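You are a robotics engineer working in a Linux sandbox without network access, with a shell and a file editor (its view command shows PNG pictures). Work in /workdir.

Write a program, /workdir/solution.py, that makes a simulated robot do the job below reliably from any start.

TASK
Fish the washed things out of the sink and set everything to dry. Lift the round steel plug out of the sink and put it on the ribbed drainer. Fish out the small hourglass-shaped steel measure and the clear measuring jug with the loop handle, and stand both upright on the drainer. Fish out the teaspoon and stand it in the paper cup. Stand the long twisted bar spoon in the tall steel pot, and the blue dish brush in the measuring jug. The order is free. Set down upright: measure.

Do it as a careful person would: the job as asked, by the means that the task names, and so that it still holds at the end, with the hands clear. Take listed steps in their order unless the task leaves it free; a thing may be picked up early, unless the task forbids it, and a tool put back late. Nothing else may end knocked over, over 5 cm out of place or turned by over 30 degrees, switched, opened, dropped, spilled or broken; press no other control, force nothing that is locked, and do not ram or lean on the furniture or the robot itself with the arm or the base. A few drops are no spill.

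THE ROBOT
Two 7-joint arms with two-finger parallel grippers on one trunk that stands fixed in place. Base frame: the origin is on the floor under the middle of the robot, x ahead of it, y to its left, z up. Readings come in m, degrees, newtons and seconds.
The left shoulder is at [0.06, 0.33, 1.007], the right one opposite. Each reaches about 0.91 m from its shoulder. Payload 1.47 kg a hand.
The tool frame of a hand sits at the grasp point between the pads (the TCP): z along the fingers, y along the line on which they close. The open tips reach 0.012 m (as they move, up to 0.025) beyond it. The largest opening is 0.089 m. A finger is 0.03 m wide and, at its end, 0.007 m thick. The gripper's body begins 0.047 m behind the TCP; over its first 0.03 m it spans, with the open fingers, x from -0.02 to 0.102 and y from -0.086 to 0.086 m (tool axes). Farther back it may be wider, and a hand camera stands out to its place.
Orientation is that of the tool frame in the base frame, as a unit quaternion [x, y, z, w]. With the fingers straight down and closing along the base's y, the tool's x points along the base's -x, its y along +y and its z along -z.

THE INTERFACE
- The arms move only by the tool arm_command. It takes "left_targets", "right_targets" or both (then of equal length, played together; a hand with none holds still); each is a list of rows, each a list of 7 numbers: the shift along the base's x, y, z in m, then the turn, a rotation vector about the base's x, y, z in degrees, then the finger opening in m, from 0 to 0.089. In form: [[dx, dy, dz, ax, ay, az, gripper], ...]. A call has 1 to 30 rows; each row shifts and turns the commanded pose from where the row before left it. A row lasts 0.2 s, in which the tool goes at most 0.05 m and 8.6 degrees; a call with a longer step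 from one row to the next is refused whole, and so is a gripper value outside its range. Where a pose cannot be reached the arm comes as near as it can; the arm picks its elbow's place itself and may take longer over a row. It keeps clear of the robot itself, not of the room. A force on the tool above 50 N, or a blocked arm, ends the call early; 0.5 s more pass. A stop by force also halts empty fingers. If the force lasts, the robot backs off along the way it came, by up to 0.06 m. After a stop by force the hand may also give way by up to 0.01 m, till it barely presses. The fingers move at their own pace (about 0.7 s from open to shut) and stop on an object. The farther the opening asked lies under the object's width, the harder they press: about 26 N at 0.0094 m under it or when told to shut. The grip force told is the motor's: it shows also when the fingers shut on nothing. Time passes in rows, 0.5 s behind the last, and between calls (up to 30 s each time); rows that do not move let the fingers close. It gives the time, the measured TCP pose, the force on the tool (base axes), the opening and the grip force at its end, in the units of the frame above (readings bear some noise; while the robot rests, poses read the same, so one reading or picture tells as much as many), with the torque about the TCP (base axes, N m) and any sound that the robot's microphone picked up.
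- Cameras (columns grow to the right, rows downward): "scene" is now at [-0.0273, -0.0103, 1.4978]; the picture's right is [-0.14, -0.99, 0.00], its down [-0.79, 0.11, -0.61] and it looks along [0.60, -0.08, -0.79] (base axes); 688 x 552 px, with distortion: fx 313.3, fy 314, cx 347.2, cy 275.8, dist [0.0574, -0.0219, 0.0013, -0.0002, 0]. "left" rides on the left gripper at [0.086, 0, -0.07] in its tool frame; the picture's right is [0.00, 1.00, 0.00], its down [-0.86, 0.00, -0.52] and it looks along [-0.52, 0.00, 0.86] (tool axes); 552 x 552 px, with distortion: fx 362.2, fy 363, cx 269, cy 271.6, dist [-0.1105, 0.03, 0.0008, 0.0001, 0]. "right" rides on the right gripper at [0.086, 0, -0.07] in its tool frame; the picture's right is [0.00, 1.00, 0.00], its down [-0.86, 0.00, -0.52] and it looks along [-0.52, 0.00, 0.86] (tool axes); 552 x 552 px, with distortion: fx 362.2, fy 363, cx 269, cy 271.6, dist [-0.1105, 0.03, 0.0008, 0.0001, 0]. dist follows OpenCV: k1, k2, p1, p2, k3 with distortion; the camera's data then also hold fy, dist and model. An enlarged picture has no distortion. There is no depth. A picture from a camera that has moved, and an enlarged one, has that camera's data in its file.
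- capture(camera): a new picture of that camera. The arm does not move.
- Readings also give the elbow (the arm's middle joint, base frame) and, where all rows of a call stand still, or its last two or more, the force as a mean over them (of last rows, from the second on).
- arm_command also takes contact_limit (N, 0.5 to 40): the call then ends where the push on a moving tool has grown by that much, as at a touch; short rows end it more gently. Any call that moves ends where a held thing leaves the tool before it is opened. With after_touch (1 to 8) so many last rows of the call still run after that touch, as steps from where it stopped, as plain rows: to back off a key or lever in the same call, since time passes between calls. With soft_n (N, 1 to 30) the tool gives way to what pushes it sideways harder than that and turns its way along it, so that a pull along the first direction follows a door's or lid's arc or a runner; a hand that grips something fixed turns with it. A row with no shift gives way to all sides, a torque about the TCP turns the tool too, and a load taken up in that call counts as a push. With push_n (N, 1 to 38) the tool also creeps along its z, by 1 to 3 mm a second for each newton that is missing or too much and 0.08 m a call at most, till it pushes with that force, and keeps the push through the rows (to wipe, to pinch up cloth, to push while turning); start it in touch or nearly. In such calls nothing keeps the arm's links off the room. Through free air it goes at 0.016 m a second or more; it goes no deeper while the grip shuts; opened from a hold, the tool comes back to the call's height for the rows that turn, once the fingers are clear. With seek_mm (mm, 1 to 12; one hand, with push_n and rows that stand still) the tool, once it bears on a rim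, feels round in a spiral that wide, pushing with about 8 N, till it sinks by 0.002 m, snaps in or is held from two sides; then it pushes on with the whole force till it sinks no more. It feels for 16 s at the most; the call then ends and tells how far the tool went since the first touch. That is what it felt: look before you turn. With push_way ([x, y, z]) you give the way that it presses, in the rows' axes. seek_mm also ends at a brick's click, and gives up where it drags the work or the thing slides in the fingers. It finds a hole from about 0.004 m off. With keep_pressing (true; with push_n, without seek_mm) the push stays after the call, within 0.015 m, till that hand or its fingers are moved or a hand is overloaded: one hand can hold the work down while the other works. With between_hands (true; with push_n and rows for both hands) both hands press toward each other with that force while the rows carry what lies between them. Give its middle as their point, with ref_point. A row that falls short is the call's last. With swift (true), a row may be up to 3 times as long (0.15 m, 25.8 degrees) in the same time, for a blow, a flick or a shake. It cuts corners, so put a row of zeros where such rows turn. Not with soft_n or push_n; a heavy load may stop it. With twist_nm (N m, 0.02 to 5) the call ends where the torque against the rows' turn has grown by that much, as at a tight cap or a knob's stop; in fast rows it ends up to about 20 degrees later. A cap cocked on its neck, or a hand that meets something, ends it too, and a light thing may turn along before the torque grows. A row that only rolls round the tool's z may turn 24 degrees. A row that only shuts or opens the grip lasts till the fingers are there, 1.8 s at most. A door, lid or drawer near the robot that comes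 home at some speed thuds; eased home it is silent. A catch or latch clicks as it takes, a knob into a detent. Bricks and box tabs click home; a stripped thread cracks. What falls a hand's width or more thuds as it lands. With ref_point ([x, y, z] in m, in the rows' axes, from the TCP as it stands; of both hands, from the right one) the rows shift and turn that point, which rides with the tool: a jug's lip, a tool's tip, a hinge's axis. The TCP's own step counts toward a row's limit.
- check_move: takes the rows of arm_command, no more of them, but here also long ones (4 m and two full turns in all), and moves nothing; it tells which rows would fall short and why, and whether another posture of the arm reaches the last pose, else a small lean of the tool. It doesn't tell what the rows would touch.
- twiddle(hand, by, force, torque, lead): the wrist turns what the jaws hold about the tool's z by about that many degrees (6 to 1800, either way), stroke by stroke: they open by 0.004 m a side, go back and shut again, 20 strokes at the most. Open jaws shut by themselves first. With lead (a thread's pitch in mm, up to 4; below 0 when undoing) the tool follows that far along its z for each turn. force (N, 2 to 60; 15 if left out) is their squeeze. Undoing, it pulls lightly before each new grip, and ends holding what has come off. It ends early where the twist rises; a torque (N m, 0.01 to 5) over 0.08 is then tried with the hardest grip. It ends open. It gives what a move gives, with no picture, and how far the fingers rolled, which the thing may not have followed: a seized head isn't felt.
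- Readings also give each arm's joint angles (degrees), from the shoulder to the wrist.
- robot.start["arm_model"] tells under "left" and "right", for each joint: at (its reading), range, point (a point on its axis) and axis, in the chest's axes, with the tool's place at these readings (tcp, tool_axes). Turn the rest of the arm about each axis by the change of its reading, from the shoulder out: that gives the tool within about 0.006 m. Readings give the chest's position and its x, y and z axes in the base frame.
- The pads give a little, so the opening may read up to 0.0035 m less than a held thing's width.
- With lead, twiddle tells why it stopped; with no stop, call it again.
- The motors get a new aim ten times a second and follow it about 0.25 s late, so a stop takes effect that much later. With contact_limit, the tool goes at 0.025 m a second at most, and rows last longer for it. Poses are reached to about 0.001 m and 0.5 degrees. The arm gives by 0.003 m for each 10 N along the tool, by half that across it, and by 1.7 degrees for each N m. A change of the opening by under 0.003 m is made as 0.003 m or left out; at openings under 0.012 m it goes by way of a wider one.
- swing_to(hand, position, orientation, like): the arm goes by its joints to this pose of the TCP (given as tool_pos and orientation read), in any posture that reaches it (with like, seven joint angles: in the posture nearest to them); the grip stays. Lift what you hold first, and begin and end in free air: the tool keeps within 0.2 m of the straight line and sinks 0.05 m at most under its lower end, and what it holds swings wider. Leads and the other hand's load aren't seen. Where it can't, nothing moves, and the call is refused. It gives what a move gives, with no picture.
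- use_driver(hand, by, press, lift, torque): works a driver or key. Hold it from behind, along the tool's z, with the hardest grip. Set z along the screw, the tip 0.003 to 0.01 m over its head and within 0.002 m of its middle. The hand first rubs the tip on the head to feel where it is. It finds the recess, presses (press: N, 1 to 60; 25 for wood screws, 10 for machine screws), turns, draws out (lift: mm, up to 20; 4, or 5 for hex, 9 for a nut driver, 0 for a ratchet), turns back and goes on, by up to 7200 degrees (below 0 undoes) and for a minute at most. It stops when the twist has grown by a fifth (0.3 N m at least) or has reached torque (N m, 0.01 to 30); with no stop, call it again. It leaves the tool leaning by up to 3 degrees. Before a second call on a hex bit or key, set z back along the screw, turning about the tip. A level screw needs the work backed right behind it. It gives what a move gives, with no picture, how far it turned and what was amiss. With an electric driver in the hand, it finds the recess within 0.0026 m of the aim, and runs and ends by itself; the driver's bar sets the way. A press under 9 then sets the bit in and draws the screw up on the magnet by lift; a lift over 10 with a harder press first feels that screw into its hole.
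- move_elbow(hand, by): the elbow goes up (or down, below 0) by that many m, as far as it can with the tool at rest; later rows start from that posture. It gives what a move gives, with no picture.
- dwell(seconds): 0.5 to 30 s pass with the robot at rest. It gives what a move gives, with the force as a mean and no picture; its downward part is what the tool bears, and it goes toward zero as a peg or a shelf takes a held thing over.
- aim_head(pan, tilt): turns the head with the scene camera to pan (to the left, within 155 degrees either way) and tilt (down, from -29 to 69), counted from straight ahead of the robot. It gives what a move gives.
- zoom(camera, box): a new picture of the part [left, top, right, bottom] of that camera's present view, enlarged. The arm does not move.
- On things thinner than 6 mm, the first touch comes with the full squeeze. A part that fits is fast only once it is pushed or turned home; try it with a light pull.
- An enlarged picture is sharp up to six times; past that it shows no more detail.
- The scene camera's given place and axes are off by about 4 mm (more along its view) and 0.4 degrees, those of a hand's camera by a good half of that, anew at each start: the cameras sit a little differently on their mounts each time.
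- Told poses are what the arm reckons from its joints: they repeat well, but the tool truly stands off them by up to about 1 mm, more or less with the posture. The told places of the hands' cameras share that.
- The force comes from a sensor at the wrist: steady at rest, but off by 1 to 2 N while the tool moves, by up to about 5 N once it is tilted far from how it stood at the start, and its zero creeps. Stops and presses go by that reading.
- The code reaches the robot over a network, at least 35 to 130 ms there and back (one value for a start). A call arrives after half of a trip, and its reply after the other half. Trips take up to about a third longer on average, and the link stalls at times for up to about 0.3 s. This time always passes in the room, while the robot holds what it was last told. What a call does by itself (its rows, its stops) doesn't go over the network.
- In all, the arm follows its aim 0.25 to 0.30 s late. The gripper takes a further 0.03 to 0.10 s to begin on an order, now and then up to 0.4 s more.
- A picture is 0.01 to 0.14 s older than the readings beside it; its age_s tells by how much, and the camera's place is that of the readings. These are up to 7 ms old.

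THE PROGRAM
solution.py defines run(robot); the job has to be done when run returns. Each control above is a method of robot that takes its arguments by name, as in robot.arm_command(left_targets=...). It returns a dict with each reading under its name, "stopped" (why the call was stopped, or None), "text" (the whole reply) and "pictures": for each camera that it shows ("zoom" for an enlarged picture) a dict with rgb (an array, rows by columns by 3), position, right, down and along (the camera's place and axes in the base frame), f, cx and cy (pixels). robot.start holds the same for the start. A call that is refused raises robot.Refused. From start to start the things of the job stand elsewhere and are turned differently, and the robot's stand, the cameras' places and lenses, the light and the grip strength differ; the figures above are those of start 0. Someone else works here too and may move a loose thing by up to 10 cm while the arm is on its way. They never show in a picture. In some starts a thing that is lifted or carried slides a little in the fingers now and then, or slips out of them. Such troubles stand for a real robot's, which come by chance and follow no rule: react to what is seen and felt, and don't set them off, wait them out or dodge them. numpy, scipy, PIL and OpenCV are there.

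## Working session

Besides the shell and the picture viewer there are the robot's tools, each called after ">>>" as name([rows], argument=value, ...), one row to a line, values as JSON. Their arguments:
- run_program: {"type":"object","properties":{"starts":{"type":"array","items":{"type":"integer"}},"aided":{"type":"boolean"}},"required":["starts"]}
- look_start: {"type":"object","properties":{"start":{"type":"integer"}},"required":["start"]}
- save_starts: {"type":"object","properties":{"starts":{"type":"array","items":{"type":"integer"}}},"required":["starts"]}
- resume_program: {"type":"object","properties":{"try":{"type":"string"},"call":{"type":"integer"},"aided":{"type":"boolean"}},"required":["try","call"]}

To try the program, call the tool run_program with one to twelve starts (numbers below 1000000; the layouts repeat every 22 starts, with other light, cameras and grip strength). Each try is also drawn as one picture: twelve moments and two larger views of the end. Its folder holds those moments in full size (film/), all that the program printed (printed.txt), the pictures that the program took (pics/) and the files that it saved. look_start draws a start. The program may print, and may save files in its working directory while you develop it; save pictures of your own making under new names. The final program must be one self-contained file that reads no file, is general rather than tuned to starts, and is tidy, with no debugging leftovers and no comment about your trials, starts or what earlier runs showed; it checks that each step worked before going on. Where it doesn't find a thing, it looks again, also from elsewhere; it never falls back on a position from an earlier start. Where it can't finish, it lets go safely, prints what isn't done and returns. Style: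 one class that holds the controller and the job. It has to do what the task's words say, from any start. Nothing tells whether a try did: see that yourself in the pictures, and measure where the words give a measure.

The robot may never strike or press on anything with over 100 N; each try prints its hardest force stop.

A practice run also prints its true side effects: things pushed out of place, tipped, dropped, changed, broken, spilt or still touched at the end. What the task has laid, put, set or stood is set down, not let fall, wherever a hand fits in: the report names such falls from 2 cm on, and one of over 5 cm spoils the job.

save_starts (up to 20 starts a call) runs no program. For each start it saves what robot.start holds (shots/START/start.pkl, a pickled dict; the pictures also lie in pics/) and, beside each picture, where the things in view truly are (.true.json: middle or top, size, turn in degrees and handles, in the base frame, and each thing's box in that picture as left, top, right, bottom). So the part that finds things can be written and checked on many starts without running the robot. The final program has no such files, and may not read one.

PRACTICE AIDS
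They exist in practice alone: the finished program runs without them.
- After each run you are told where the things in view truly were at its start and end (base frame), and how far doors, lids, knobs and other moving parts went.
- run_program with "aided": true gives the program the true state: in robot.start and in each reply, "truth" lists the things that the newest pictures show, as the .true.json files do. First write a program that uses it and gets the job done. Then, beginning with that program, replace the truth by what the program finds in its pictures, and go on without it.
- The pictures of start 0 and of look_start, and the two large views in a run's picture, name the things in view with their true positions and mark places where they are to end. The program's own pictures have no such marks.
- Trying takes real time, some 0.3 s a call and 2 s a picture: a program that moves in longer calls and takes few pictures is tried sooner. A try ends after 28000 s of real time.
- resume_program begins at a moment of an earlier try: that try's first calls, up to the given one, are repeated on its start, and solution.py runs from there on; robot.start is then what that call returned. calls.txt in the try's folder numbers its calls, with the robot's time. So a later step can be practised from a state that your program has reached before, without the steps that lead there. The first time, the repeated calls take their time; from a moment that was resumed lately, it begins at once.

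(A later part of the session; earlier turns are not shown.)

```bash
cd /workdir; cat src/g_*.py
```

```text
    def snap(self, camera, level, points=None):
        """A view of a level from a camera, enlarged round the points if there are any."""
        lens = self.robot.start['pictures'][camera]
        size = np.array(lens['rgb'].shape[1::-1])
        middle = half = size / 2
        if points is not None:
            local = carry(np.linalg.inv(self.head), points)
            spots = local[:, :2] / np.maximum(local[:, 2:], 0.01)
            spots = spots * lens['f'] * (1 + lens['dist'][0] * norm(spots)[:, None] ** 2) + (lens['cx'], lens['cy'])
            half = half * np.clip((np.ptp(spots, axis=0) / size).max(), 1 / 6, 1)
            middle = np.clip((spots.min(0) + spots.max(0)) / 2, half, size - half)
        box = [int(edge) for edge in (*(middle - half), *(middle + half))]
        return self.as_view(self.call('zoom', camera=camera, box=box)['pictures']['zoom'], camera, level)

    def as_view(self, picture, camera, level):
        """A picture with its camera's pose, and with a mask of where the level can be seen in it."""
        told = frame(np.transpose([picture['right'], picture['down'], picture['along']]), picture['position'])
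        view = SimpleNamespace(rgb=picture['rgb'], f=picture['f'], centre=np.array([picture['cx'], picture['cy']]),
                               camera=camera, level=level, told=told, pose=told @ self.mounts[camera], fields={},
                               seen=np.ones(picture['rgb'].shape[:2], np.float32))
        if level == FLOOR:
            rim = hoop((*BASIN_MIDDLE, DECK), 0.05, 40, BASIN_HALF - 0.043)
            view.seen = covered(view, carry(self.sink, rim[:, :3]), 1)
        for name in set(OPAQUE) & set(self.things) - self.unsure:
            view.seen *= past_wall(view, name, self.things[name], -0.0035)
        for hand in HANDS:
            (places,), radii = self.robot_balls(hand, self.joints(hand), self.width(hand))
            local = carry(np.linalg.inv(view.pose), places)
            for spot, radius, depth, distance in zip(project(view, places), radii, local[:, 2], norm(local)):
                if depth > 0.03 and distance > radius + 0.02:
                    size = view.f * (radius + 0.003) * np.sqrt(distance / depth) / depth
                    cv2.circle(view.seen, [round(value) for value in spot], int(size), 0, -1)
        return view

    def middle(self, level):
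        """The pose of the middle of the basin's floor or of the drainer."""
        return self.sink @ frame(place=(*(BASIN_MIDDLE if level == FLOOR else (0, 0)), level))

    def find_sink(self):
        """Looks round with the head for the sink unit."""
        for hand in HANDS:
            self.park(hand)
        for pan, tilt in ((-5, 50), (-5, 42), (20, 50), (-30, 50)):
            self.call('aim_head', pan=pan, tilt=tilt)
            view = self.snap('scene', DRAINER)
            poses = scan([view], 'sink', frame(about(Z, np.arange(-6, 7, 1.5))), frame(place=(0.6, -0.05, 0)), (0.55, 0.95), 0.006)
            poses, scores = fit([view], 'sink', poses, level_freedom('sink', frame()), self.random, count=8)
            if scores.max() > 0.45:
                self.head, self.sink = view.told, poses[scores.argmax()]
                return
        raise RuntimeError('the sink is not to be seen')

    def calibrate(self, views):
        """Fits the pose of the sink unit and how the cameras sit on their mounts to views of both levels."""
        edges = MODELS['sink'][0]
        doubts = np.outer((1.7, 1, 1), (0.002, 0.002, 0.002, 0.003, 0.003, 0.003))

        def unpack(rows):
            mounts = nudge(rows[:, 3:].reshape(-1, 3, 6) * doubts).swapaxes(0, 1)
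            return self.sink @ nudge(0.004 * rows[:, :3] @ np.eye(6)[[0, 1, 5]]), dict(zip(CAMERAS, mounts))

        def score(trials):
            sinks, mounts = unpack(trials[0])
            total = -0.5 * norm(trials[:, :, 3:]) ** 2
            for view in views:
                poses = view.pose @ np.linalg.inv(view.told @ mounts[view.camera]) @ sinks
                total += support(view, edges[(edges[:, 2] < 0.8) == (view.level == FLOOR)], poses, play)[0].sum(1)
            return total

        best = np.zeros((1, 21))
        for play, spread in ((0.005, 0.8), (0.0025, 0.4), (0.001, 0.25)):
            best = climb(score, best, spread, 14, self.random)
        (self.sink,), mounts = unpack(best)
        self.mounts = {camera: mount for camera, (mount,) in mounts.items()}
        for view in views:
            view.pose = view.told @ self.mounts[view.camera]

    def survey(self, level, ways):
        """Views of a level from the head, from a hand that holds something, and from a free hand along each way."""
        middle, views = self.middle(level), []
        for hand in HANDS:
            if self.load[hand]:
                views.append(self.snap(hand, level))
            else:
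                self.park(hand)
        views.append(self.snap('scene', level, carry(middle, np.transpose(grid((-0.25, 0.25), (-0.25, 0.25), (0, 0.2))))))
        for x, y in ways:
            hand = self.vantage(middle[:3, 3], 0.5, (x + (0.1 if level == FLOOR else -0.2), y, 1))
            if hand:
                views.append(self.snap(hand, level))
        return views

    def past_ribs(self, name, views):
        """The views with the drainer's ribs masked, unless the thing is so thin that it could lie on one."""
        if name in HOLDER or name in NOMASK or views[0].level == FLOOR:
            return views
        ribs = [carry(self.sink, np.transpose(grid((x - 0.007, x + 0.007), (-0.22, 0.22), (0.893,)))) for x in RIBS]
        return [masked(view, 1 - np.max([covered(view, rib, 0) for rib in ribs], 0)) for view in views]

    def sightings(self, name, views, rests):
        """Poses where views of one level may show a thing that rests in one of these ways, with their scores."""
        level, views, found = views[0].level, self.past_ribs(name, views), []
        for rest in rests:
            freedom, shows = level_freedom(name, rest), looks(name, rest)
            headings = frame(about(Z, np.arange(0, 360, np.degrees(0.0045 / SPAN[name]) if freedom[5] else 360)))
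            poses = scan(views, shows, headings @ rest, self.middle(level), (0.3, 0.3), 0.003)
            poses, scores = fit(views, shows, poses, freedom, self.random)
            if name == 'jug':
                poses = (poses[cheapest(-scores, 3), None] @ headings).reshape(-1, 4, 4)
                poses, scores = fit(views, shows, poses, freedom, self.random)
            sunk = (self.room_distance(carry(poses, BALLS[name][:, :3]) + 0.012 * Z) < -0.003).any(1)
            afloat = np.array([self.ground(pose[:3, 3]) != level for pose in poses])
            found += zip(scores[~sunk & ~afloat], poses[~sunk & ~afloat])
        if level == DRAINER and self.tries[name] and HOLDER.get(name) in set(self.things) - self.unsure:
            found.append(self.standing(name, views))
        return found

    def standing(self, name, views):
        """The best score and pose for a long thing that stands in its holder."""
        holder, places = HOLDER[name], self.leaning_places(name)[0]
        if holder in OPAQUE:
            views = [masked(view, past_wall(view, holder, self.things[holder], 0.005)) for view in views]
        if self.settled(name):
            places = np.concatenate([places, np.tile(self.things[name], (len(places) // 3, 1, 1))])
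        trials = self.random.normal(0, (0.003, 0.006, 0.006, 0.3, 0.06, 0.06), (16000, 6))
        poses = self.random.choice(places, len(trials)) @ nudge(trials)
        poses, scores = fit(views, name + ' handle', poses[self.stands_in(name, poses)], np.ones(6), self.random, count=12)
        scores *= self.stands_in(name, poses)
        return scores.max(), poses[scores.argmax()]

    def locate(self, views):
        """Finds what it can of the things that are not sure, the plainest first, holders before what stands in them."""
        levels = [some for some in ([view for view in views if view.level == level] for level in (FLOOR, DRAINER)) if some]
        for long in (False, True):
            found = [(score, name, pose) for name in SHAPES if name in self.unsure and (name in HOLDER) == long
                     for some in levels for score, pose in self.sightings(name, some) if score > FOUND]
            for _, name, pose in sorted(found, key=lambda sighting: -sighting[0]):
                others = set(self.things) - self.unsure - {HOLDER.get(name), CONTENT.get(name), self.held()}
                if name in self.unsure and not any(overlap(name, pose, other, self.things[other]) for other in others):
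                    if name in self.things and displacement(name, pose, self.things[name]) < 0.006:
                        self.trusted.add(name)
                    self.things[name] = pose
                    self.unsure.remove(name)

    def search(self):
        """Looks from more and more places till the things that are not sure are found, and forgets the rest."""
        views, first = [], not self.things
        likely = [self.ground(self.things[name][:3, 3]) for name in self.unsure if name in self.things]
        for ways, level in product(SURVEY_WAYS, sorted((FLOOR, DRAINER), key=likely.count, reverse=True)):
            views += self.survey(level, ways)
            if first and level == DRAINER and ways == SURVEY_WAYS[0]:
                self.calibrate(views)
            if self.things or level == DRAINER:
                self.locate(views)
            if not self.unsure:
                return
        print('not to be found:', ', '.join(sorted(self.unsure)))
        self.things = {name: pose for name, pose in self.things.items() if name not in self.unsure}
        self.unsure.clear()

    def glance(self, hand, place):
        """Views of what lies round a place, from a hand as it stands and from the head."""
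        level = self.ground(place)
        points = np.transpose(grid((-0.16, 0.16), (-0.16, 0.16), (0, 0.2))) + (*place[:2], level)
        return [self.snap(hand, level), self.snap('scene', level, points)]

    def in_place(self, name, views, needed, leeway):
        """Whether a thing is still in place. One that is needed has to show there, another must not show elsewhere."""
        believed = self.things[name]
        if name in HOLDER and self.settled(name):
            if needed:
                score, self.things[name] = self.standing(name, views)
            return not needed or score > FOUND
        if not needed and likeness(views, name, believed, 0.003) > 0.5:
            return True
        pose, score = follow(views, name, believed, 0.008 * level_freedom(name, believed), self.random)
        near = displacement(name, pose, believed) < leeway
        if near and score > SHOWN:
            self.things[name] = pose if needed else believed
            return True
        if needed and name not in self.trusted:
            return False
        return not any(other > max(0.75, 1.4 * score * near) and 0.008 < norm((place - believed)[:3, 3]) < 0.13
                       for other, place in self.sightings(name, views))

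    def check(self, views, needed, around=None, leeway=0.006):
        """Makes sure that the needed things, and those around a place, are still in place."""
        for name, pose in self.things.items():
            nearby = around is not None and norm(pose[:3, 3] - (*around[:2], views[0].level)) < 0.25
            if name != self.held() and (name in needed or nearby) and not self.in_place(name, views, name in needed, leeway):
                self.unsure.update([name], filter(self.settled, [CONTENT.get(name)]))
        if self.unsure:
            raise RuntimeError('not where expected: ' + ', '.join(sorted(self.unsure)))
```

```bash
cd /workdir; cat src/h_*.py
```

```text
    # ---------------------------------------------------------------- planning

    def ground(self, place):
        """Height of the surface under a place."""
        local = (place - self.sink[:3, 3]) @ self.sink[:3, :3]
        return FLOOR if outside_box(local[:2] - BASIN_MIDDLE, BASIN_HALF, 0.05) < 0.01 else DRAINER

    def stands_in(self, name, poses):
        """Whether a long thing at each of the poses stands in its holder."""
        body = SHAPES[HOLDER[name]][0]
        places = carry(np.linalg.inv(self.things[HOLDER[name]]) @ poses, BALLS[name][:, :3])
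        within = (cone_distance(places, [body]) < 0.004) | (places[..., 2] > body[1][2] - 0.004)
        return within.all(-1) & (np.abs((places[..., 2] - BALLS[name][:, 3]).min(-1) - 0.006) < 0.013)

    def settled(self, name):
        """Whether a thing is where it is to end."""
        if name not in self.things or name == self.held():
            return False
        if name in HOLDER:
            return self.settled(HOLDER[name]) and self.stands_in(name, self.things[name])
        local = np.linalg.inv(self.sink) @ self.things[name]
        on_drainer = outside_box(local[:2, 3], DRAINER_HALF, 0.03) < -SHAPES[name][0][2]
        return name not in ORDER or on_drainer and (name == 'plug' or local[2, 2] > 0.9)

    @staticmethod
    def low_grips(axes, spots, level, width):
        """Tool poses that put the lowest corner of the shut fingers on a level, with the pads round the spots."""
        reach = finger_reach(width)
        corners = np.array([(x, y, reach - 0.002) for x in (-0.013, 0.013) for y in np.array([-1, 1]) * (width / 2 + 0.005)])
        side = -0.011 * np.clip(axes[:, 2, 0] / 0.06, -1, 1)
        places = spots - axes[:, :, 0] * side[:, None] - axes[:, :, 2] * (reach - 0.004)
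        places[:, 2] = level + 0.002 - (corners @ axes[:, 2].T).min(0)
        return frame(axes, places)

    def grips(self, name, pose, any_way=False):
        """Tool poses that grip a thing, and what speaks against each."""
        place = pose[:3, 3]
        if name in HOLDER:
            along = (-0.03, -0.012, 0.005) if any_way and name == 'teaspoon' else HANDLES[name]
            tilts = (-30, -15, -4, 15, 30) if any_way else (-18, -4, 15, 30, 42, 52)
            x, tilt, roll, flip = grid(along, tilts, (0, -10, 10, -20, 20), (0, 180))
            most = {'teaspoon': 10 * (x > -0.02), 'bar spoon': 0, 'brush': 10 + 10 * any_way}[name]
            x, tilt, roll, flip = (values[np.abs(roll) <= most] for values in (x, tilt, roll, flip))
            heading = about(Z, np.degrees(np.arctan2(pose[1, 0], pose[0, 0])))
            axes = heading @ about(X, roll) @ about(Y, -tilt) @ DOWN @ about(Z, flip)
            spots = carry(pose, np.stack([x, 0 * x, 0 * x + SHAPES[name][0][0][2]], 1))
            level = self.ground(place) + (0.002 if name == 'brush' else 0)
            price = (roll / 8) ** 2 + (np.abs(tilt) / 45 if any_way else ((tilt - 25) / 55) ** 2)
            return self.low_grips(axes, spots, level, GRIP_WIDTH[name]), price + 20 * np.abs(x - along[0])
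        if name == 'jug':
            round_rim, tilt, flip, depth = grid([a * s for a in (45, 65, 90, 110, 130) for s in (-1, 1)],
                                                (0, -20, 20, -35, 35), (0, 180), (0.016, 0.004))
            at_rim = pose @ frame(about(Z, round_rim)) @ frame(about(Z, np.array(-90.0)), (0.056, 0, 0.145))
            axes = about(X, np.array(-3.6)) @ about(Y, tilt) @ DOWN @ about(Z, flip)
            price = (tilt / 35) ** 2 + 0.3 * ((np.abs(round_rim) - 80) / 45) ** 2 + 80 * (0.016 - depth)
            return at_rim @ frame(axes, depth[:, None] * axes[:, :, 2]), price
        heading, tilt, depth = grid(range(0, 360, 30), (0, -15, 15, -30, 30, -42, 42),
                                    (0,) if name == 'plug' else (0.006, -0.002, -0.01))
        axes = about(Z, heading) @ about(Y, tilt) @ DOWN
        if name == 'plug':
            return self.low_grips(axes, np.tile(place, (len(axes), 1)), place[2] + 0.012, 0.018), (tilt / 25) ** 2
        return frame(axes, place + 0.088 * Z + depth[:, None] * axes[:, :, 2]), (tilt / 35) ** 2 + 80 * (0.006 - depth)

    @staticmethod
    def tightness(room):
        return 1.5 * (np.maximum(0.03 - room, 0) / 0.02) ** 2 + np.where(room < 0.001, np.inf, 1000 * np.maximum(0.005 - room, 0))

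    def picks(self, name, hand, grips, price, opening):
        """Ways for a hand to come to the grips, best first: cost, posture before the approach, and which grip."""
        q, index = self.postures(hand, grips)
        if not len(q):
            return []
        room = self.clearance(hand, q, opening, near=name, alone=True)
        cost = price[index] + self.strain(q)
        best = cheapest(cost + self.tightness(room), 80)
        if not len(best):
            return []
        q, index, room, cost = q[best], index[best], room[best], cost[best]
        there = grips[index]
        before, on_way = self.along_line(hand, q, shifted(there, -0.09 * there[:, :3, 2]), opening=opening,
                                         near=name, alone=True)
        _, on_lift = self.along_line(hand, q, shifted(there, 0.05 * Z), opening=min(opening, GRIP_WIDTH[name]),
                                     near=name, alone=True)
        waiting = self.clearance(hand, before, opening, alone=True)
        cost += self.tightness(np.minimum.reduce([room, on_way, on_lift, waiting])) + 0.5 * self.strain(before)
        return [(cost[i], before[i], index[i]) for i in cheapest(cost)]

    def spacings(self, name, poses, level):
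        """How far a thing at each of the poses keeps from each other thing on its level, seen from above."""
        places = carry(poses, BALLS[name][:, :3])[..., :2]
        return {other: ball_gaps(places, BALLS[name][:, 3], carry(pose, BALLS[other][:, :3])[:, :2], BALLS[other][:, 3])
                for other, pose in self.things.items() if other != name and self.ground(pose[:3, 3]) == level}

    def crowding(self, name, poses, level):
        """What speaks against each of the poses for a thing on a level: edges, the drain and other things near it."""
        middle, half = (BASIN_MIDDLE, BASIN_HALF) if level == FLOOR else (np.zeros(2), DRAINER_HALF)
        places, radii = carry(np.linalg.inv(self.sink) @ poses, BALLS[name][:, :3])[..., :2], BALLS[name][:, 3]
        inside = (np.minimum(-outside_box(places - middle, half, 0.03), norm(places - DRAIN) - 0.025) - radii).min(1)
        price = np.where(inside < 0.025, np.inf, 20 * np.maximum(0.06 - inside, 0))
        for other, apart in self.spacings(name, poses, level).items():
            wanted = 0.09 if self.settled(CONTENT.get(other, other)) else 0.13
            price += np.where(apart < 0.025, np.inf, (np.maximum(wanted - apart, 0) / 0.06) ** 2)
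        return price

    def free_spots(self, name, attitude, level):
        """Poses for a thing on free parts of the drainer or the basin's floor, and what speaks against each."""
        x, y, heading = grid(np.arange(-0.2, 0.21, 0.025), np.arange(-0.175, 0.18, 0.025), range(0, 360, 30))
        poses = self.middle(level) @ frame(about(Z, heading), np.stack([x, y, 0 * x], 1)) @ attitude
        price = self.crowding(name, poses, level)
        return poses[np.isfinite(price)], price[np.isfinite(price)]

    def leaning_places(self, name):
        """Poses for a long thing in its holder, foot to one side and shaft near the rim on the other."""
        holder = HOLDER[name]
        (_, _, bottom), _, narrow, _ = HOLLOWS[holder][0]
        (_, _, top), wide = SHAPES[holder][0][1], SHAPES[holder][0][3] - 0.003
        balls = BALLS[name]
        bearing, spin, play, short = grid(range(0, 360, 30), range(0, 360, 45), (0.007, 0.013, 0.019),
                                          (0, 0.008) if name == 'teaspoon' else (0,))
        lean = np.full(len(spin), 20.0)
        for _ in range(4):
            axes = about(Y, 90 + lean) @ about(X, spin)
            places = balls[:, :3] @ axes.transpose(0, 2, 1)
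            rise = bottom + short - (places[..., 2] - balls[:, 3]).min(1)
            height = places[..., 2] + rise[:, None]
            foot, at_rim = height < 0.05, np.exp(-((height - top) / 0.02) ** 2)
            middle = (places[..., 1] * foot).sum(1) / foot.sum(1)
            radius = narrow + (wide - narrow) * height / top - play[:, None] - balls[:, 3]
            chord = np.sqrt(np.maximum(radius ** 2 - (places[..., 1] - middle[:, None]) ** 2, 0))
            shift = np.where(foot, -chord - places[..., 0], -1).max(1)
            spare = ((chord - places[..., 0] - shift[:, None]) * at_rim).sum(1) / at_rim.sum(1)
            lean = lean + np.degrees(spare / top) * 0.8
        poses = frame(about(Z, bearing), self.things[holder][:3, 3]) @ frame(axes, np.stack([shift, -middle, rise], 1))
        return poses, 50 * (play - 0.007) + 50 * short

    def destinations(self, name):
        """Where a thing may end: poses, their price, the shift to over each, and what it may touch there."""
        if name not in HOLDER:
            poses, price = self.free_spots(name, frame(), DRAINER)
            return poses, price, np.tile(0.06 * Z, (len(poses), 1)), True
        (poses, price), holder = self.leaning_places(name), HOLDER[name]
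        foot = carry(poses, BALLS[name][np.argmax(BALLS[name][:, 0]), None, :3])[:, 0]
        rise = (self.things[holder][:3, 3] - foot) * (0.7, 0.7, 0) + (SHAPES[holder][0][1][2] + 0.03) * Z
        return poses, price, rise, holder

    def stopovers(self, name):
        """Like destinations, for laying a thing down where a better grip can take it on; the price includes that."""
        pose = self.things[name]
        attitude = frame(pose[:3, :3], (0, 0, pose[2, 3] - self.ground(pose[:3, 3])))
        poses, price = (np.concatenate(parts) for parts in
                        zip(*(self.free_spots(name, attitude, level) for level in (DRAINER, FLOOR))))
        best = cheapest(price + 2 * self.random.random(len(price)), 500)
        poses, price, onward = poses[best], price[best], price[best] + 20
        grips, flaws = self.grips(name, pose)
        destinations = self.destinations(name)
        del self.things[name]
        for hand, i in product(HANDS, cheapest(flaws + 0.3 * self.random.random(len(flaws)), 10)):
            grip = np.linalg.inv(pose) @ grips[i]
            for putting, *_ in self.puts(name, hand, grip, destinations)[:1]:
                for cost, _, spot in self.picks(name, hand, poses @ grip, price, APPROACH_OPENING[name]):
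                    onward[spot] = min(onward[spot], cost + flaws[i] + putting)
        self.things[name] = pose
        return poses, onward, np.tile(0.06 * Z, (len(poses), 1)), True

    def puts(self, name, hand, grip, places):
        """Ways to put a gripped thing on one of the places, best first.

        Each gives its cost, the posture over the place, and the thing's pose there and at the place.
        """
        (poses, price, rise, near), load, width = places, (name, np.linalg.inv(grip)), GRIP_WIDTH[name]
        tools = poses @ grip
        stretch = np.maximum(np.abs(norm(self.wrists(hand, tools)) - 0.48) - 0.14, 0)
        likely = cheapest(price + (stretch / 0.05) ** 2 + 0.5 * self.random.random(len(price)), 300)
        q, index = self.postures(hand, tools[likely])
        if not len(q):
            return []
        index = likely[index]
        room = self.clearance(hand, q, width + 0.012, load, near, alone=True)
        cost = price[index] + self.strain(q)
        best = cheapest(cost + self.tightness(room), 40)
        if not len(best):
            return []
        q, index, room, cost = q[best], index[best], room[best], cost[best]
        there = tools[index]
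        above, on_way = self.along_line(hand, q, shifted(there, rise[index]), opening=width, load=load, near=near, alone=True)
        _, leaving = self.along_line(hand, q, self.way_out(name, there), opening=width + 0.016, near=name, alone=True)
        waiting = self.clearance(hand, above, width, load, alone=True)
        cost += self.tightness(np.minimum.reduce([room, on_way, leaving, waiting + 0.005])) + 0.5 * self.strain(above)
        return [(cost[i], above[i], shifted(poses[index[i]], rise[index[i]]), poses[index[i]]) for i in cheapest(cost)]

    @staticmethod
    def way_out(name, tools):
        return shifted(tools, -0.07 * tools[..., :3, 2] + (0.015 if name in HOLDER else 0) * Z)

    def plan(self, name, aim):
        """The cheapest way to move a thing to its end or to a stopover."""
        places = self.destinations(name) if aim == 'end' else self.stopovers(name)
        grips, price = self.grips(name, self.things[name], aim != 'end')
        best = Move(np.inf, name, aim, None, None, None, places)
        for hand in HANDS:
            tried = []
            for cost, before, index in self.picks(name, hand, grips, price + 3 * (aim != 'end'), APPROACH_OPENING[name]):
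                grip = np.linalg.inv(self.things[name]) @ grips[index]
                if cost >= best.cost or len(tried) == 10:
                    break
                if all(norm(gap(grip, other)[1]) > 0.15 for other in tried):
                    tried.append(grip)
                    for putting, *_ in self.puts(name, hand, grip, places)[:1]:
                        if cost + putting < best.cost:
                            best = Move(cost + putting, name, aim, hand, before, grip, places)
        return best

    def plan_drag(self, name):
        """The cheapest way to draw a spoon into the open; the move's places are the shift."""
        pose = self.things[name]
        level = self.ground(pose[:3, 3])
        heading, tilt = grid(range(0, 360, 15), (-42, -30, -15, 15, 30, 42))
        bowl = np.tile(pose[:3, 3] + BOWLS[name] * pose[:3, 0], (len(tilt), 1))
        touches = self.low_grips(about(Z, heading) @ about(Y, tilt) @ DOWN, bowl, level + 0.004, 0)
        bearing, length = grid(range(0, 360, 15), (0.05, 0.08, 0.11))
        shifts = about(Z, bearing)[:, :, 0] * length[:, None]
        price = 10 + 20 * (0.11 - length) + self.crowding(name, shifted(pose, shifts), level)
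        for share in (0.2, 0.4, 0.6, 0.8):
            for other, apart in self.spacings(name, shifted(pose, share * shifts), level).items():
                price[apart < min(0.015, self.spacings(name, pose, level)[other])] = np.inf
        best = Move(np.inf, name, 'drag', None, None, None, None)
        for hand in HANDS:
            for cost, before, index in self.picks(name, hand, touches, (tilt / 45) ** 2, 0)[:4]:
                how = {'opening': 0, 'near': name, 'alone': True}
                q, _ = self.along_line(hand, before[None], touches[index, None], **how)
                _, room = self.along_line(hand, np.tile(q, (len(shifts), 1)), shifted(touches[index], shifts), **how)
                costs = cost + price + self.tightness(room)
                if costs.min() < best.cost:
                    grip = np.linalg.inv(pose) @ touches[index]
                    best = Move(costs.min(), name, 'drag', hand, before, grip, shifts[costs.argmin()])
        return best

    def next_move(self, names):
        """The first easy move among the things, or else the cheapest of all."""
        moves = []
        for aim, worth_it, easy in (('end', 0, 5), ('stopover', 7, 9), ('drag', 12, 0)):
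            for name in names:
                hard = all(move.cost > worth_it for move in moves if move.name == name)
                if aim == 'end' or hard and self.laid_aside[name] < 3 and (aim != 'drag' or name in BOWLS):
                    moves.append(self.plan_drag(name) if aim == 'drag' else self.plan(name, aim))
                    if moves[-1].cost < easy:
                        return moves[-1]
        return min(moves, key=lambda move: move.cost)
```

```bash
cd /workdir; cat src/j_*.py; cat dev_common.py dev.py; cat sub.py
```

```text
    # ---------------------------------------------------------------- handling

    def feel_down(self, hand, goal, beyond):
        """Goes to just over a pose, then down till it touches, at most so far beyond; tells if it touched."""
        if self.glide(hand, shifted(goal, 0.006 * Z), step=0.005, touch=5):
            return True
        return self.glide(hand, shifted(goal, -beyond * Z), step=0.001, touch=3)

    def reach(self, move, opening):
        """Brings the fingers down to a thing, making sure on the way that it is still there."""
        name, hand = move.name, move.hand
        self.park(self.other(hand))
        self.set_fingers(hand, opening)
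        self.swing(hand, move.before)
        self.way_back[hand], place = self.tool(hand), self.things[name][:3, 3]
        self.check(self.glance(hand, place), [name], place)
        goal = self.things[name] @ move.grip
        self.glide(hand, shifted(goal, -0.035 * goal[:3, 2]), step=0.015)
        self.check(self.glance(hand, place), [name])
        goal = self.things[name] @ move.grip
        self.unsure.add(name)
        touched = self.feel_down(hand, goal, 0.004) if name in BOWLS else self.glide(hand, goal, step=0.005, touch=5)
        if touched and self.short_of(hand, goal) > 0.009:
            raise RuntimeError(f'the fingers met something before the {name}')

    def holds(self, hand, name):
        return max(GRIP_WIDTH[name] - 0.012, 0.0015) < self.width(hand) < GRIP_WIDTH[name] + 0.01

    def take(self, move):
        name, hand = move.name, move.hand
        self.reach(move, APPROACH_OPENING[name])
        self.set_fingers(hand, 0)
        if not self.holds(hand, name):
            self.set_fingers(hand, APPROACH_OPENING[name])
            raise RuntimeError(f'the grip missed the {name}')
        self.unsure.remove(name)
        self.load[hand], self.move = (name, np.linalg.inv(self.tool(hand)) @ self.things[name]), move
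        self.way_back[hand] = shifted(self.tool(hand), 0.05 * Z)
        self.glide(hand, self.way_back[hand], step=0.01)
        self.way_back[hand] = None

    def drag(self, move):
        """Draws a spoon out into the open with a finger tip in its bowl."""
        self.reach(move, 0)
        rows = [[0] * 7] * 2 + [[*map(float, move.places / 15), 0, 0, 0, 0]] * 15
        self.way_back[move.hand] = shifted(self.tool(move.hand), move.places + 0.04 * Z)
        self.call('arm_command', **{move.hand + '_targets': rows}, push_n=3, push_way=[0, 0, -1])
        self.laid_aside[move.name] += 1
        self.back_off(move.hand)

    def inspect_load(self, hand, views):
        """Sees how the load sits in the fingers, with the other hand too if need be; gives how far it has slid."""
        (name, held), tool, other = self.load[hand], self.tool(hand), self.other(hand)
        if not self.holds(hand, name):
            raise RuntimeError(f'the {name} is no longer in the fingers')
        pose, score = follow(views, name, tool @ held, IN_FINGERS, self.random, tool)
        if score < SHOWN or displacement(name, pose, tool @ held) > 0.012:
            side = unit(tool[:3, 1] * (1, 1, 0))
            side *= np.sign(side @ (self.arms[other]['point'][0] - pose[:3, 3]))
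            if self.vantage(pose[:3, 3], 0.4, side + 0.8 * Z, [other]):
                views.append(self.snap(other, views[0].level))
                self.park(other)
                pose, score = follow(views, name, tool @ held, IN_FINGERS, self.random, tool)
        if score > SHOWN:
            self.load[hand] = name, np.linalg.inv(tool) @ pose
        return displacement(name, self.load[hand][1], held)

    def put(self, hand):
        """Sets the load down where it is to go, or else where it can be taken up anew."""
        name, final = self.load[hand][0], self.move.aim == 'end'
        holder = [HOLDER[name]] if final and name in HOLDER else []
        self.park(self.other(hand))
        for _ in range(3):
            places = self.destinations(name) if final else self.move.places
            options = set(holder) <= set(self.things) and self.puts(name, hand, np.linalg.inv(self.load[hand][1]), places)
            if not options:
                self.move = self.move._replace(aim='stopover', places=self.stopovers(name))
                raise RuntimeError(f'no place for the {name} with this grip')
            _, above, hover, pose = options[0]
            self.swing(hand, above)
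            views, before = self.glance(hand, pose[:3, 3]), dict(self.things)
            slid = self.inspect_load(hand, views)
            self.check(views, holder, pose[:3, 3])
            if slid < 0.008:
                break
        rise = (hover - pose)[:3, 3]
        pose = shifted(pose, sum((self.things[other] - before[other])[:3, 3] for other in holder))
        goal = pose @ np.linalg.inv(self.load[hand][1])
        self.way_back[hand] = shifted(goal, rise)
        self.glide(hand, self.way_back[hand], step=0.01)
        if not self.glide(hand, shifted(goal, 0.2 * rise), step=0.01, touch=5):
            self.feel_down(hand, goal, 0.002 if holder == ['cup'] else 0.012)
        if self.short_of(hand, goal) > 0.03:
            self.unsure.update(holder)
            raise RuntimeError(f'the {name} met something on its way down')
        self.things[name], self.load[hand], self.looked_over = pose, None, False
        self.trusted.discard(name)
        self.laid_aside[name] += not final
        self.way_back[hand] = self.way_out(name, self.tool(hand))
        self.set_fingers(hand, GRIP_WIDTH[name] + 0.018)
        self.glide(hand, self.way_back[hand], step=0.01)
        self.way_back[hand] = self.tool(hand)
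        self.check(self.glance(hand, pose[:3, 3]), holder + [name], leeway=0.015)
        self.way_back[hand] = None

    def back_off(self, hand):
        """Takes a hand from among the things, the way it came and then upwards."""
        if self.way_back[hand] is None:
            return
        goal, self.way_back[hand] = self.way_back[hand], None
        self.glide(hand, goal, step=0.01, touch=12)
        if not self.load[hand]:
            goals = shifted(self.tool(hand), np.outer((0.16, 0.1, 0.05), Z))
            _, room = self.along_line(hand, np.tile(self.joints(hand), (3, 1)), goals)
            if room.max() > 0.01:
                self.glide(hand, goals[np.argmax(room > 0.01)])

    # ----------------------------------------------------------------- the job

    def recover(self):
        """Notes a lost load and takes the hands clear."""
        self.call('dwell', seconds=1)
        for hand in HANDS:
            if self.load[hand] and not self.holds(hand, self.load[hand][0]):
                name, held = self.load[hand]
                self.things[name], self.load[hand] = self.tool(hand) @ held, None
                self.unsure |= {other for other, pose in self.things.items()
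                                if norm((pose - self.things[name])[:2, 3]) < 0.25}
                if self.way_back[hand] is None:
                    self.way_back[hand] = self.tool(hand)
            self.back_off(hand)

    def step(self):
        """Does what is due next; tells whether there was anything to do."""
        due = [name for name in ORDER if name in self.things and not self.settled(name) and self.tries[name] < 7
               and (name not in HOLDER or self.settled(HOLDER[name]))]
        if self.unsure:
            self.search()
        elif self.held():
            self.put(self.move.hand)
        elif due:
            move = self.next_move(due)
            self.tries[move.name] += 1
            if not np.isfinite(move.cost):
                self.unsure.update(due)
                self.tries.update(due * 2)
                raise RuntimeError('no way to take up: ' + ', '.join(due))
            (self.drag if move.aim == 'drag' else self.take)(move)
        elif not self.looked_over:
            self.looked_over = True
            self.unsure = set(SHAPES) - set(self.things)
            self.check(self.survey(DRAINER, SURVEY_WAYS[0][:1]), list(filter(self.settled, ORDER)), leeway=0.015)
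        else:
            return False
        return True

    def let_go(self, hand):
        """Lowers a load till it touches, opens the fingers and parks the arm."""
        if self.load[hand]:
            tool = self.tool(hand)
            self.glide(hand, shifted(tool, (self.ground(tool[:3, 3]) - tool[2, 3]) * Z), touch=3)
            self.set_fingers(hand, min(self.width(hand) + 0.02, OPEN))
            self.load[hand], self.way_back[hand] = None, tool
        self.back_off(hand)
        self.park(hand)

    def attempt(self, action, *arguments):
        """Gives what an action gives, or None after telling what went wrong."""
        try:
            return action(*arguments)
        except RuntimeError as setback:
            print('setback:', setback)
            return None

    def run(self):
        self.attempt(self.find_sink)
        for _ in range(60 * (self.sink is not None)):
            outcome = self.attempt(self.step)
            if outcome is None:
                self.attempt(self.recover)
            elif not outcome:
                break
        for hand in HANDS:
            self.attempt(self.let_go, hand)
        left = [name for name in ORDER if name in self.unsure or not self.settled(name)]
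        print('not done: ' + ', '.join(left) if left else 'everything is set to dry')


def run(robot):
    SinkJob(robot).run()

import pickle, time
NAMES={'plug':'plug','spirit measure':'measure','measuring jug':'jug','paper cup':'cup','steel pot':'pot','teaspoon':'teaspoon','bar spoon':'bar spoon','dish brush':'brush'}
def truth_poses(truth,out):
    for t in truth or []:
        if t['name']=='steel sink drainer': out['sink']=frame(np.eye(3),[t['top'][0],t['top'][1],0])
        if t['name']=='paper cup' and 'top' in t and 'cup' not in out: out['cup']=frame(np.eye(3),[*t['top'][:2],DRAINER])
        if t['name']=='spoon pot' and 'pot' not in out: out['pot']=frame(np.eye(3),[*t['top'][:2],DRAINER])
        if t['name'] in NAMES and 'centre' in t:
            n=NAMES[t['name']]; R=about(Z,np.array(t['yaw'])); p=np.array([*t['centre'][:2],t['foot_top_z'][0]])
            if n=='jug': p=p-0.015*R[:,0]
            if n=='brush' and abs(p[2]-DRAINER)<0.005: p[2]=DRAINER
            out[n]=frame(R,p); out['raw '+n]=t
    return out
def resumed(robot,s):
    st=pickle.load(open(f'/workdir/shots/{s}/start.pkl','rb'))
    robot.start={**st,**robot.start}
    np.set_printoptions(precision=4,suppress=True,linewidth=160)
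    j=SinkJob(robot)
    for h in HANDS: j.opening[h]=min(OPEN,round(j.width(h),3))
    return j
import traceback,sys
CEN={'jug':[0.015,0,0.0725],'measure':[0,0,0.044],'plug':[0,0,0.0135],'teaspoon':[0,0,0.007],'bar spoon':[0,0,0.0035],'brush':[0,0,0.0195],'cup':[0,0,0.056],'pot':[0,0,0.065]}
_follow=follow
def follow(views,name,believed,spread,random,pivot=None):
    p,s=_follow(views,name,believed,spread,random,pivot)
    DEV.log(f'      follow {name} {"held" if pivot is not None else ""} n{len(views)} s {s:.2f} shift {displacement(name,p,believed)*1000:.1f} err {DEV.err(name,p)} was {DEV.err(name,believed)}'); return p,s
class Dev(SinkJob):
    def setup(self):
        global DEV; DEV=self
        self.T={}; self.last={}; self.when={}; self.n=0; self.index=[]; self.t0=time.time(); self.busy=None; self.phase=''; self.f=open('log.txt','w'); self.seq=[]
        pickle.dump(self.robot.start,open('start.pkl','wb')); self.note(self.robot.start)
    def log(self,*a): print(f"{self.state['time_s']:6.1f}",*a,file=self.f,flush=True)
    def say(self,*a): self.log(*a); print(f"{self.state['time_s']:.0f}s",*a)
    def err(self,n,P):
        t=self.last.get(n)
        if not t: return '-'
        return f"{np.round((carry(P,np.array([CEN[n]]))[0]-t['centre'])*1000).astype(int)}{'' if self.when[n]>=self.n-2 else '(old)'} tilt {np.degrees(np.arccos(np.clip(P[2,2],-1,1))):.0f}/{t['tilt']:.0f}"
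    def note(self,r):
        N=truth_poses(r.get('truth'),{}); self.T.update(N)
        for k,t in N.items():
            if k.startswith('raw '):
                n=k[4:]; o=self.last.get(n); self.last[n]=t; self.when[n]=self.n
                if o and n not in (self.busy,self.held()) and (norm(np.subtract(o['centre'],t['centre']))>0.006 or abs(o['tilt']-t['tilt'])>12):
                    self.say('!! MOVED',n,'in',self.phase,o['centre'],o['yaw'],o['tilt'],'->',t['centre'],t['yaw'],t['tilt'])
        return N
    def call(self,control,**a):
        r=super().call(control,**a)
        if control=='zoom':
            N=self.note(r); p=r['pictures']['zoom']; cv2.imwrite(f'd{self.n:03d}.png',p['rgb'][...,::-1])
            self.index.append(dict(n=self.n,tag=self.phase,cam=a['camera'],zoom=True,pic={k:v for k,v in p.items() if k!='rgb'},state={k:v for k,v in self.state.items() if k not in('pictures','text','truth','arm_model')},T=dict(self.T),seen=[k[4:] for k in N if k.startswith('raw ')],things=dict(self.things),load=dict(self.load),opening=dict(self.opening),unsure=set(self.unsure),sink=self.sink,head=self.head,mounts=dict(self.mounts)))
            self.log(f'    pic {self.n} {a["camera"]}'); self.n+=1; pickle.dump(self.index,open('index.pkl','wb'))
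        elif r.get('stopped') or r.get('sound'): self.log('    stop',control,r.get('stopped'),r.get('sound'),[r[h+'_ft_force'] for h in HANDS])
        return r
    def locate(self,views):
        u=set(self.unsure); super().locate(views)
        for n in u: self.log('   locate',n,'MISSING' if n in self.unsure else self.err(n,self.things[n]),'settled' if self.settled(n) else '', self.last.get(n) if n in self.unsure else '')
        if not self.unsure and not self.held(): self.busy=None
    def sightings(self,name,views):
        f=super().sightings(name,views); self.log('      sight',name,views[0].level,len(views),'%.2f'%max([s for s,_ in f]+[0])); return f
    def standing(self,name,views):
        s,p=super().standing(name,views); self.log(f'      standing {name} n{len(views)} s {s:.2f} err {self.err(name,p)}'); return s,p
    def search(self): self.phase='search'; self.log('== search',self.unsure); self.seq.append('S'); super().search()
    def next_move(self,names):
        t=time.time(); m=super().next_move(names); self.log('== plan',m.name,m.aim,m.hand,round(m.cost,1),'%.0fs'%(time.time()-t),'real',round(time.time()-self.t0)); self.seq.append(f'{m.name[:3]}:{m.aim[0]}{(m.hand or "-")[0]}'); return m
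    def reach(self,move,opening):
        self.phase='reach '+move.name; self.busy=None; super().reach(move,opening); self.busy=move.name
        self.log('   reached',np.round((self.tool(move.hand)-self.things[move.name]@move.grip)[:3,3]*1000,1),'tool tilt %.0f'%np.degrees(np.arccos(-self.tool(move.hand)[2,2])))
    def holds(self,hand,name): self.log('   width',name,self.width(hand),self.state[hand+'_grasp_force']); return super().holds(hand,name)
    def put(self,hand): self.phase='put '+self.held(); self.log('== put',self.held()); super().put(hand); self.busy=None
    def short_of(self,hand,goal):
        d=super().short_of(hand,goal)
        if sys._getframe(1).f_code.co_name!='glide' or d>0.003: self.log('   short',np.round((self.tool(hand)-goal)[:3,3]*1000,1),'w',self.width(hand))
        return d
    def swing(self,hand,goal):
        t=self.state['time_s']; super().swing(hand,goal); self.log(f"    swing {hand} {self.state['time_s']-t:.1f}s to",self.tool(hand)[:3,3].round(3))
    def inspect_load(self,hand,views):
        s=super().inspect_load(hand,views)
        if s>0.008: self.say('!! slid',self.held(),round(s*1000),self.err(self.held(),self.tool(hand)@self.load[hand][1]))
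        return s
    def attempt(self,action,*a):
        try: return action(*a)
        except RuntimeError as e:
            self.say('!! setback',self.phase,':',str(e)[:150]); self.log('   tools',[self.tool(h)[:3,3].round(3) for h in HANDS],[self.width(h) for h in HANDS],self.state.get('sound')); return None
def run(robot):
    np.set_printoptions(precision=3,suppress=True,linewidth=200)
    j=Dev(robot); j.setup()
    try: j.run()
    except Exception: j.say(traceback.format_exc()[-900:])
    j.say(' '.join(j.seq),'real',round(time.time()-j.t0))
def sub(f,a,b,n=1):
    f='/workdir/src/'+f if '/' not in f else f
    s=open(f).read(); assert s.count(a)>=1,(f,a); assert n==0 or s.count(a)==1,('many',f,a); open(f,'w').write(s.replace(a,b))
def between(f,a,b,new):
    f='/workdir/src/'+f if '/' not in f else f
    s=open(f).read(); i=s.index(a); j=s.index(b,i) if b else len(s); open(f,'w').write(s[:i]+new+s[j:])
A,B,C,V,E,F,G,H,J='a_head.py b_shapes.py c_helpers.py d_vision.py e_motion.py f_look.py g_see.py h_plan.py j_job.py'.split()
```

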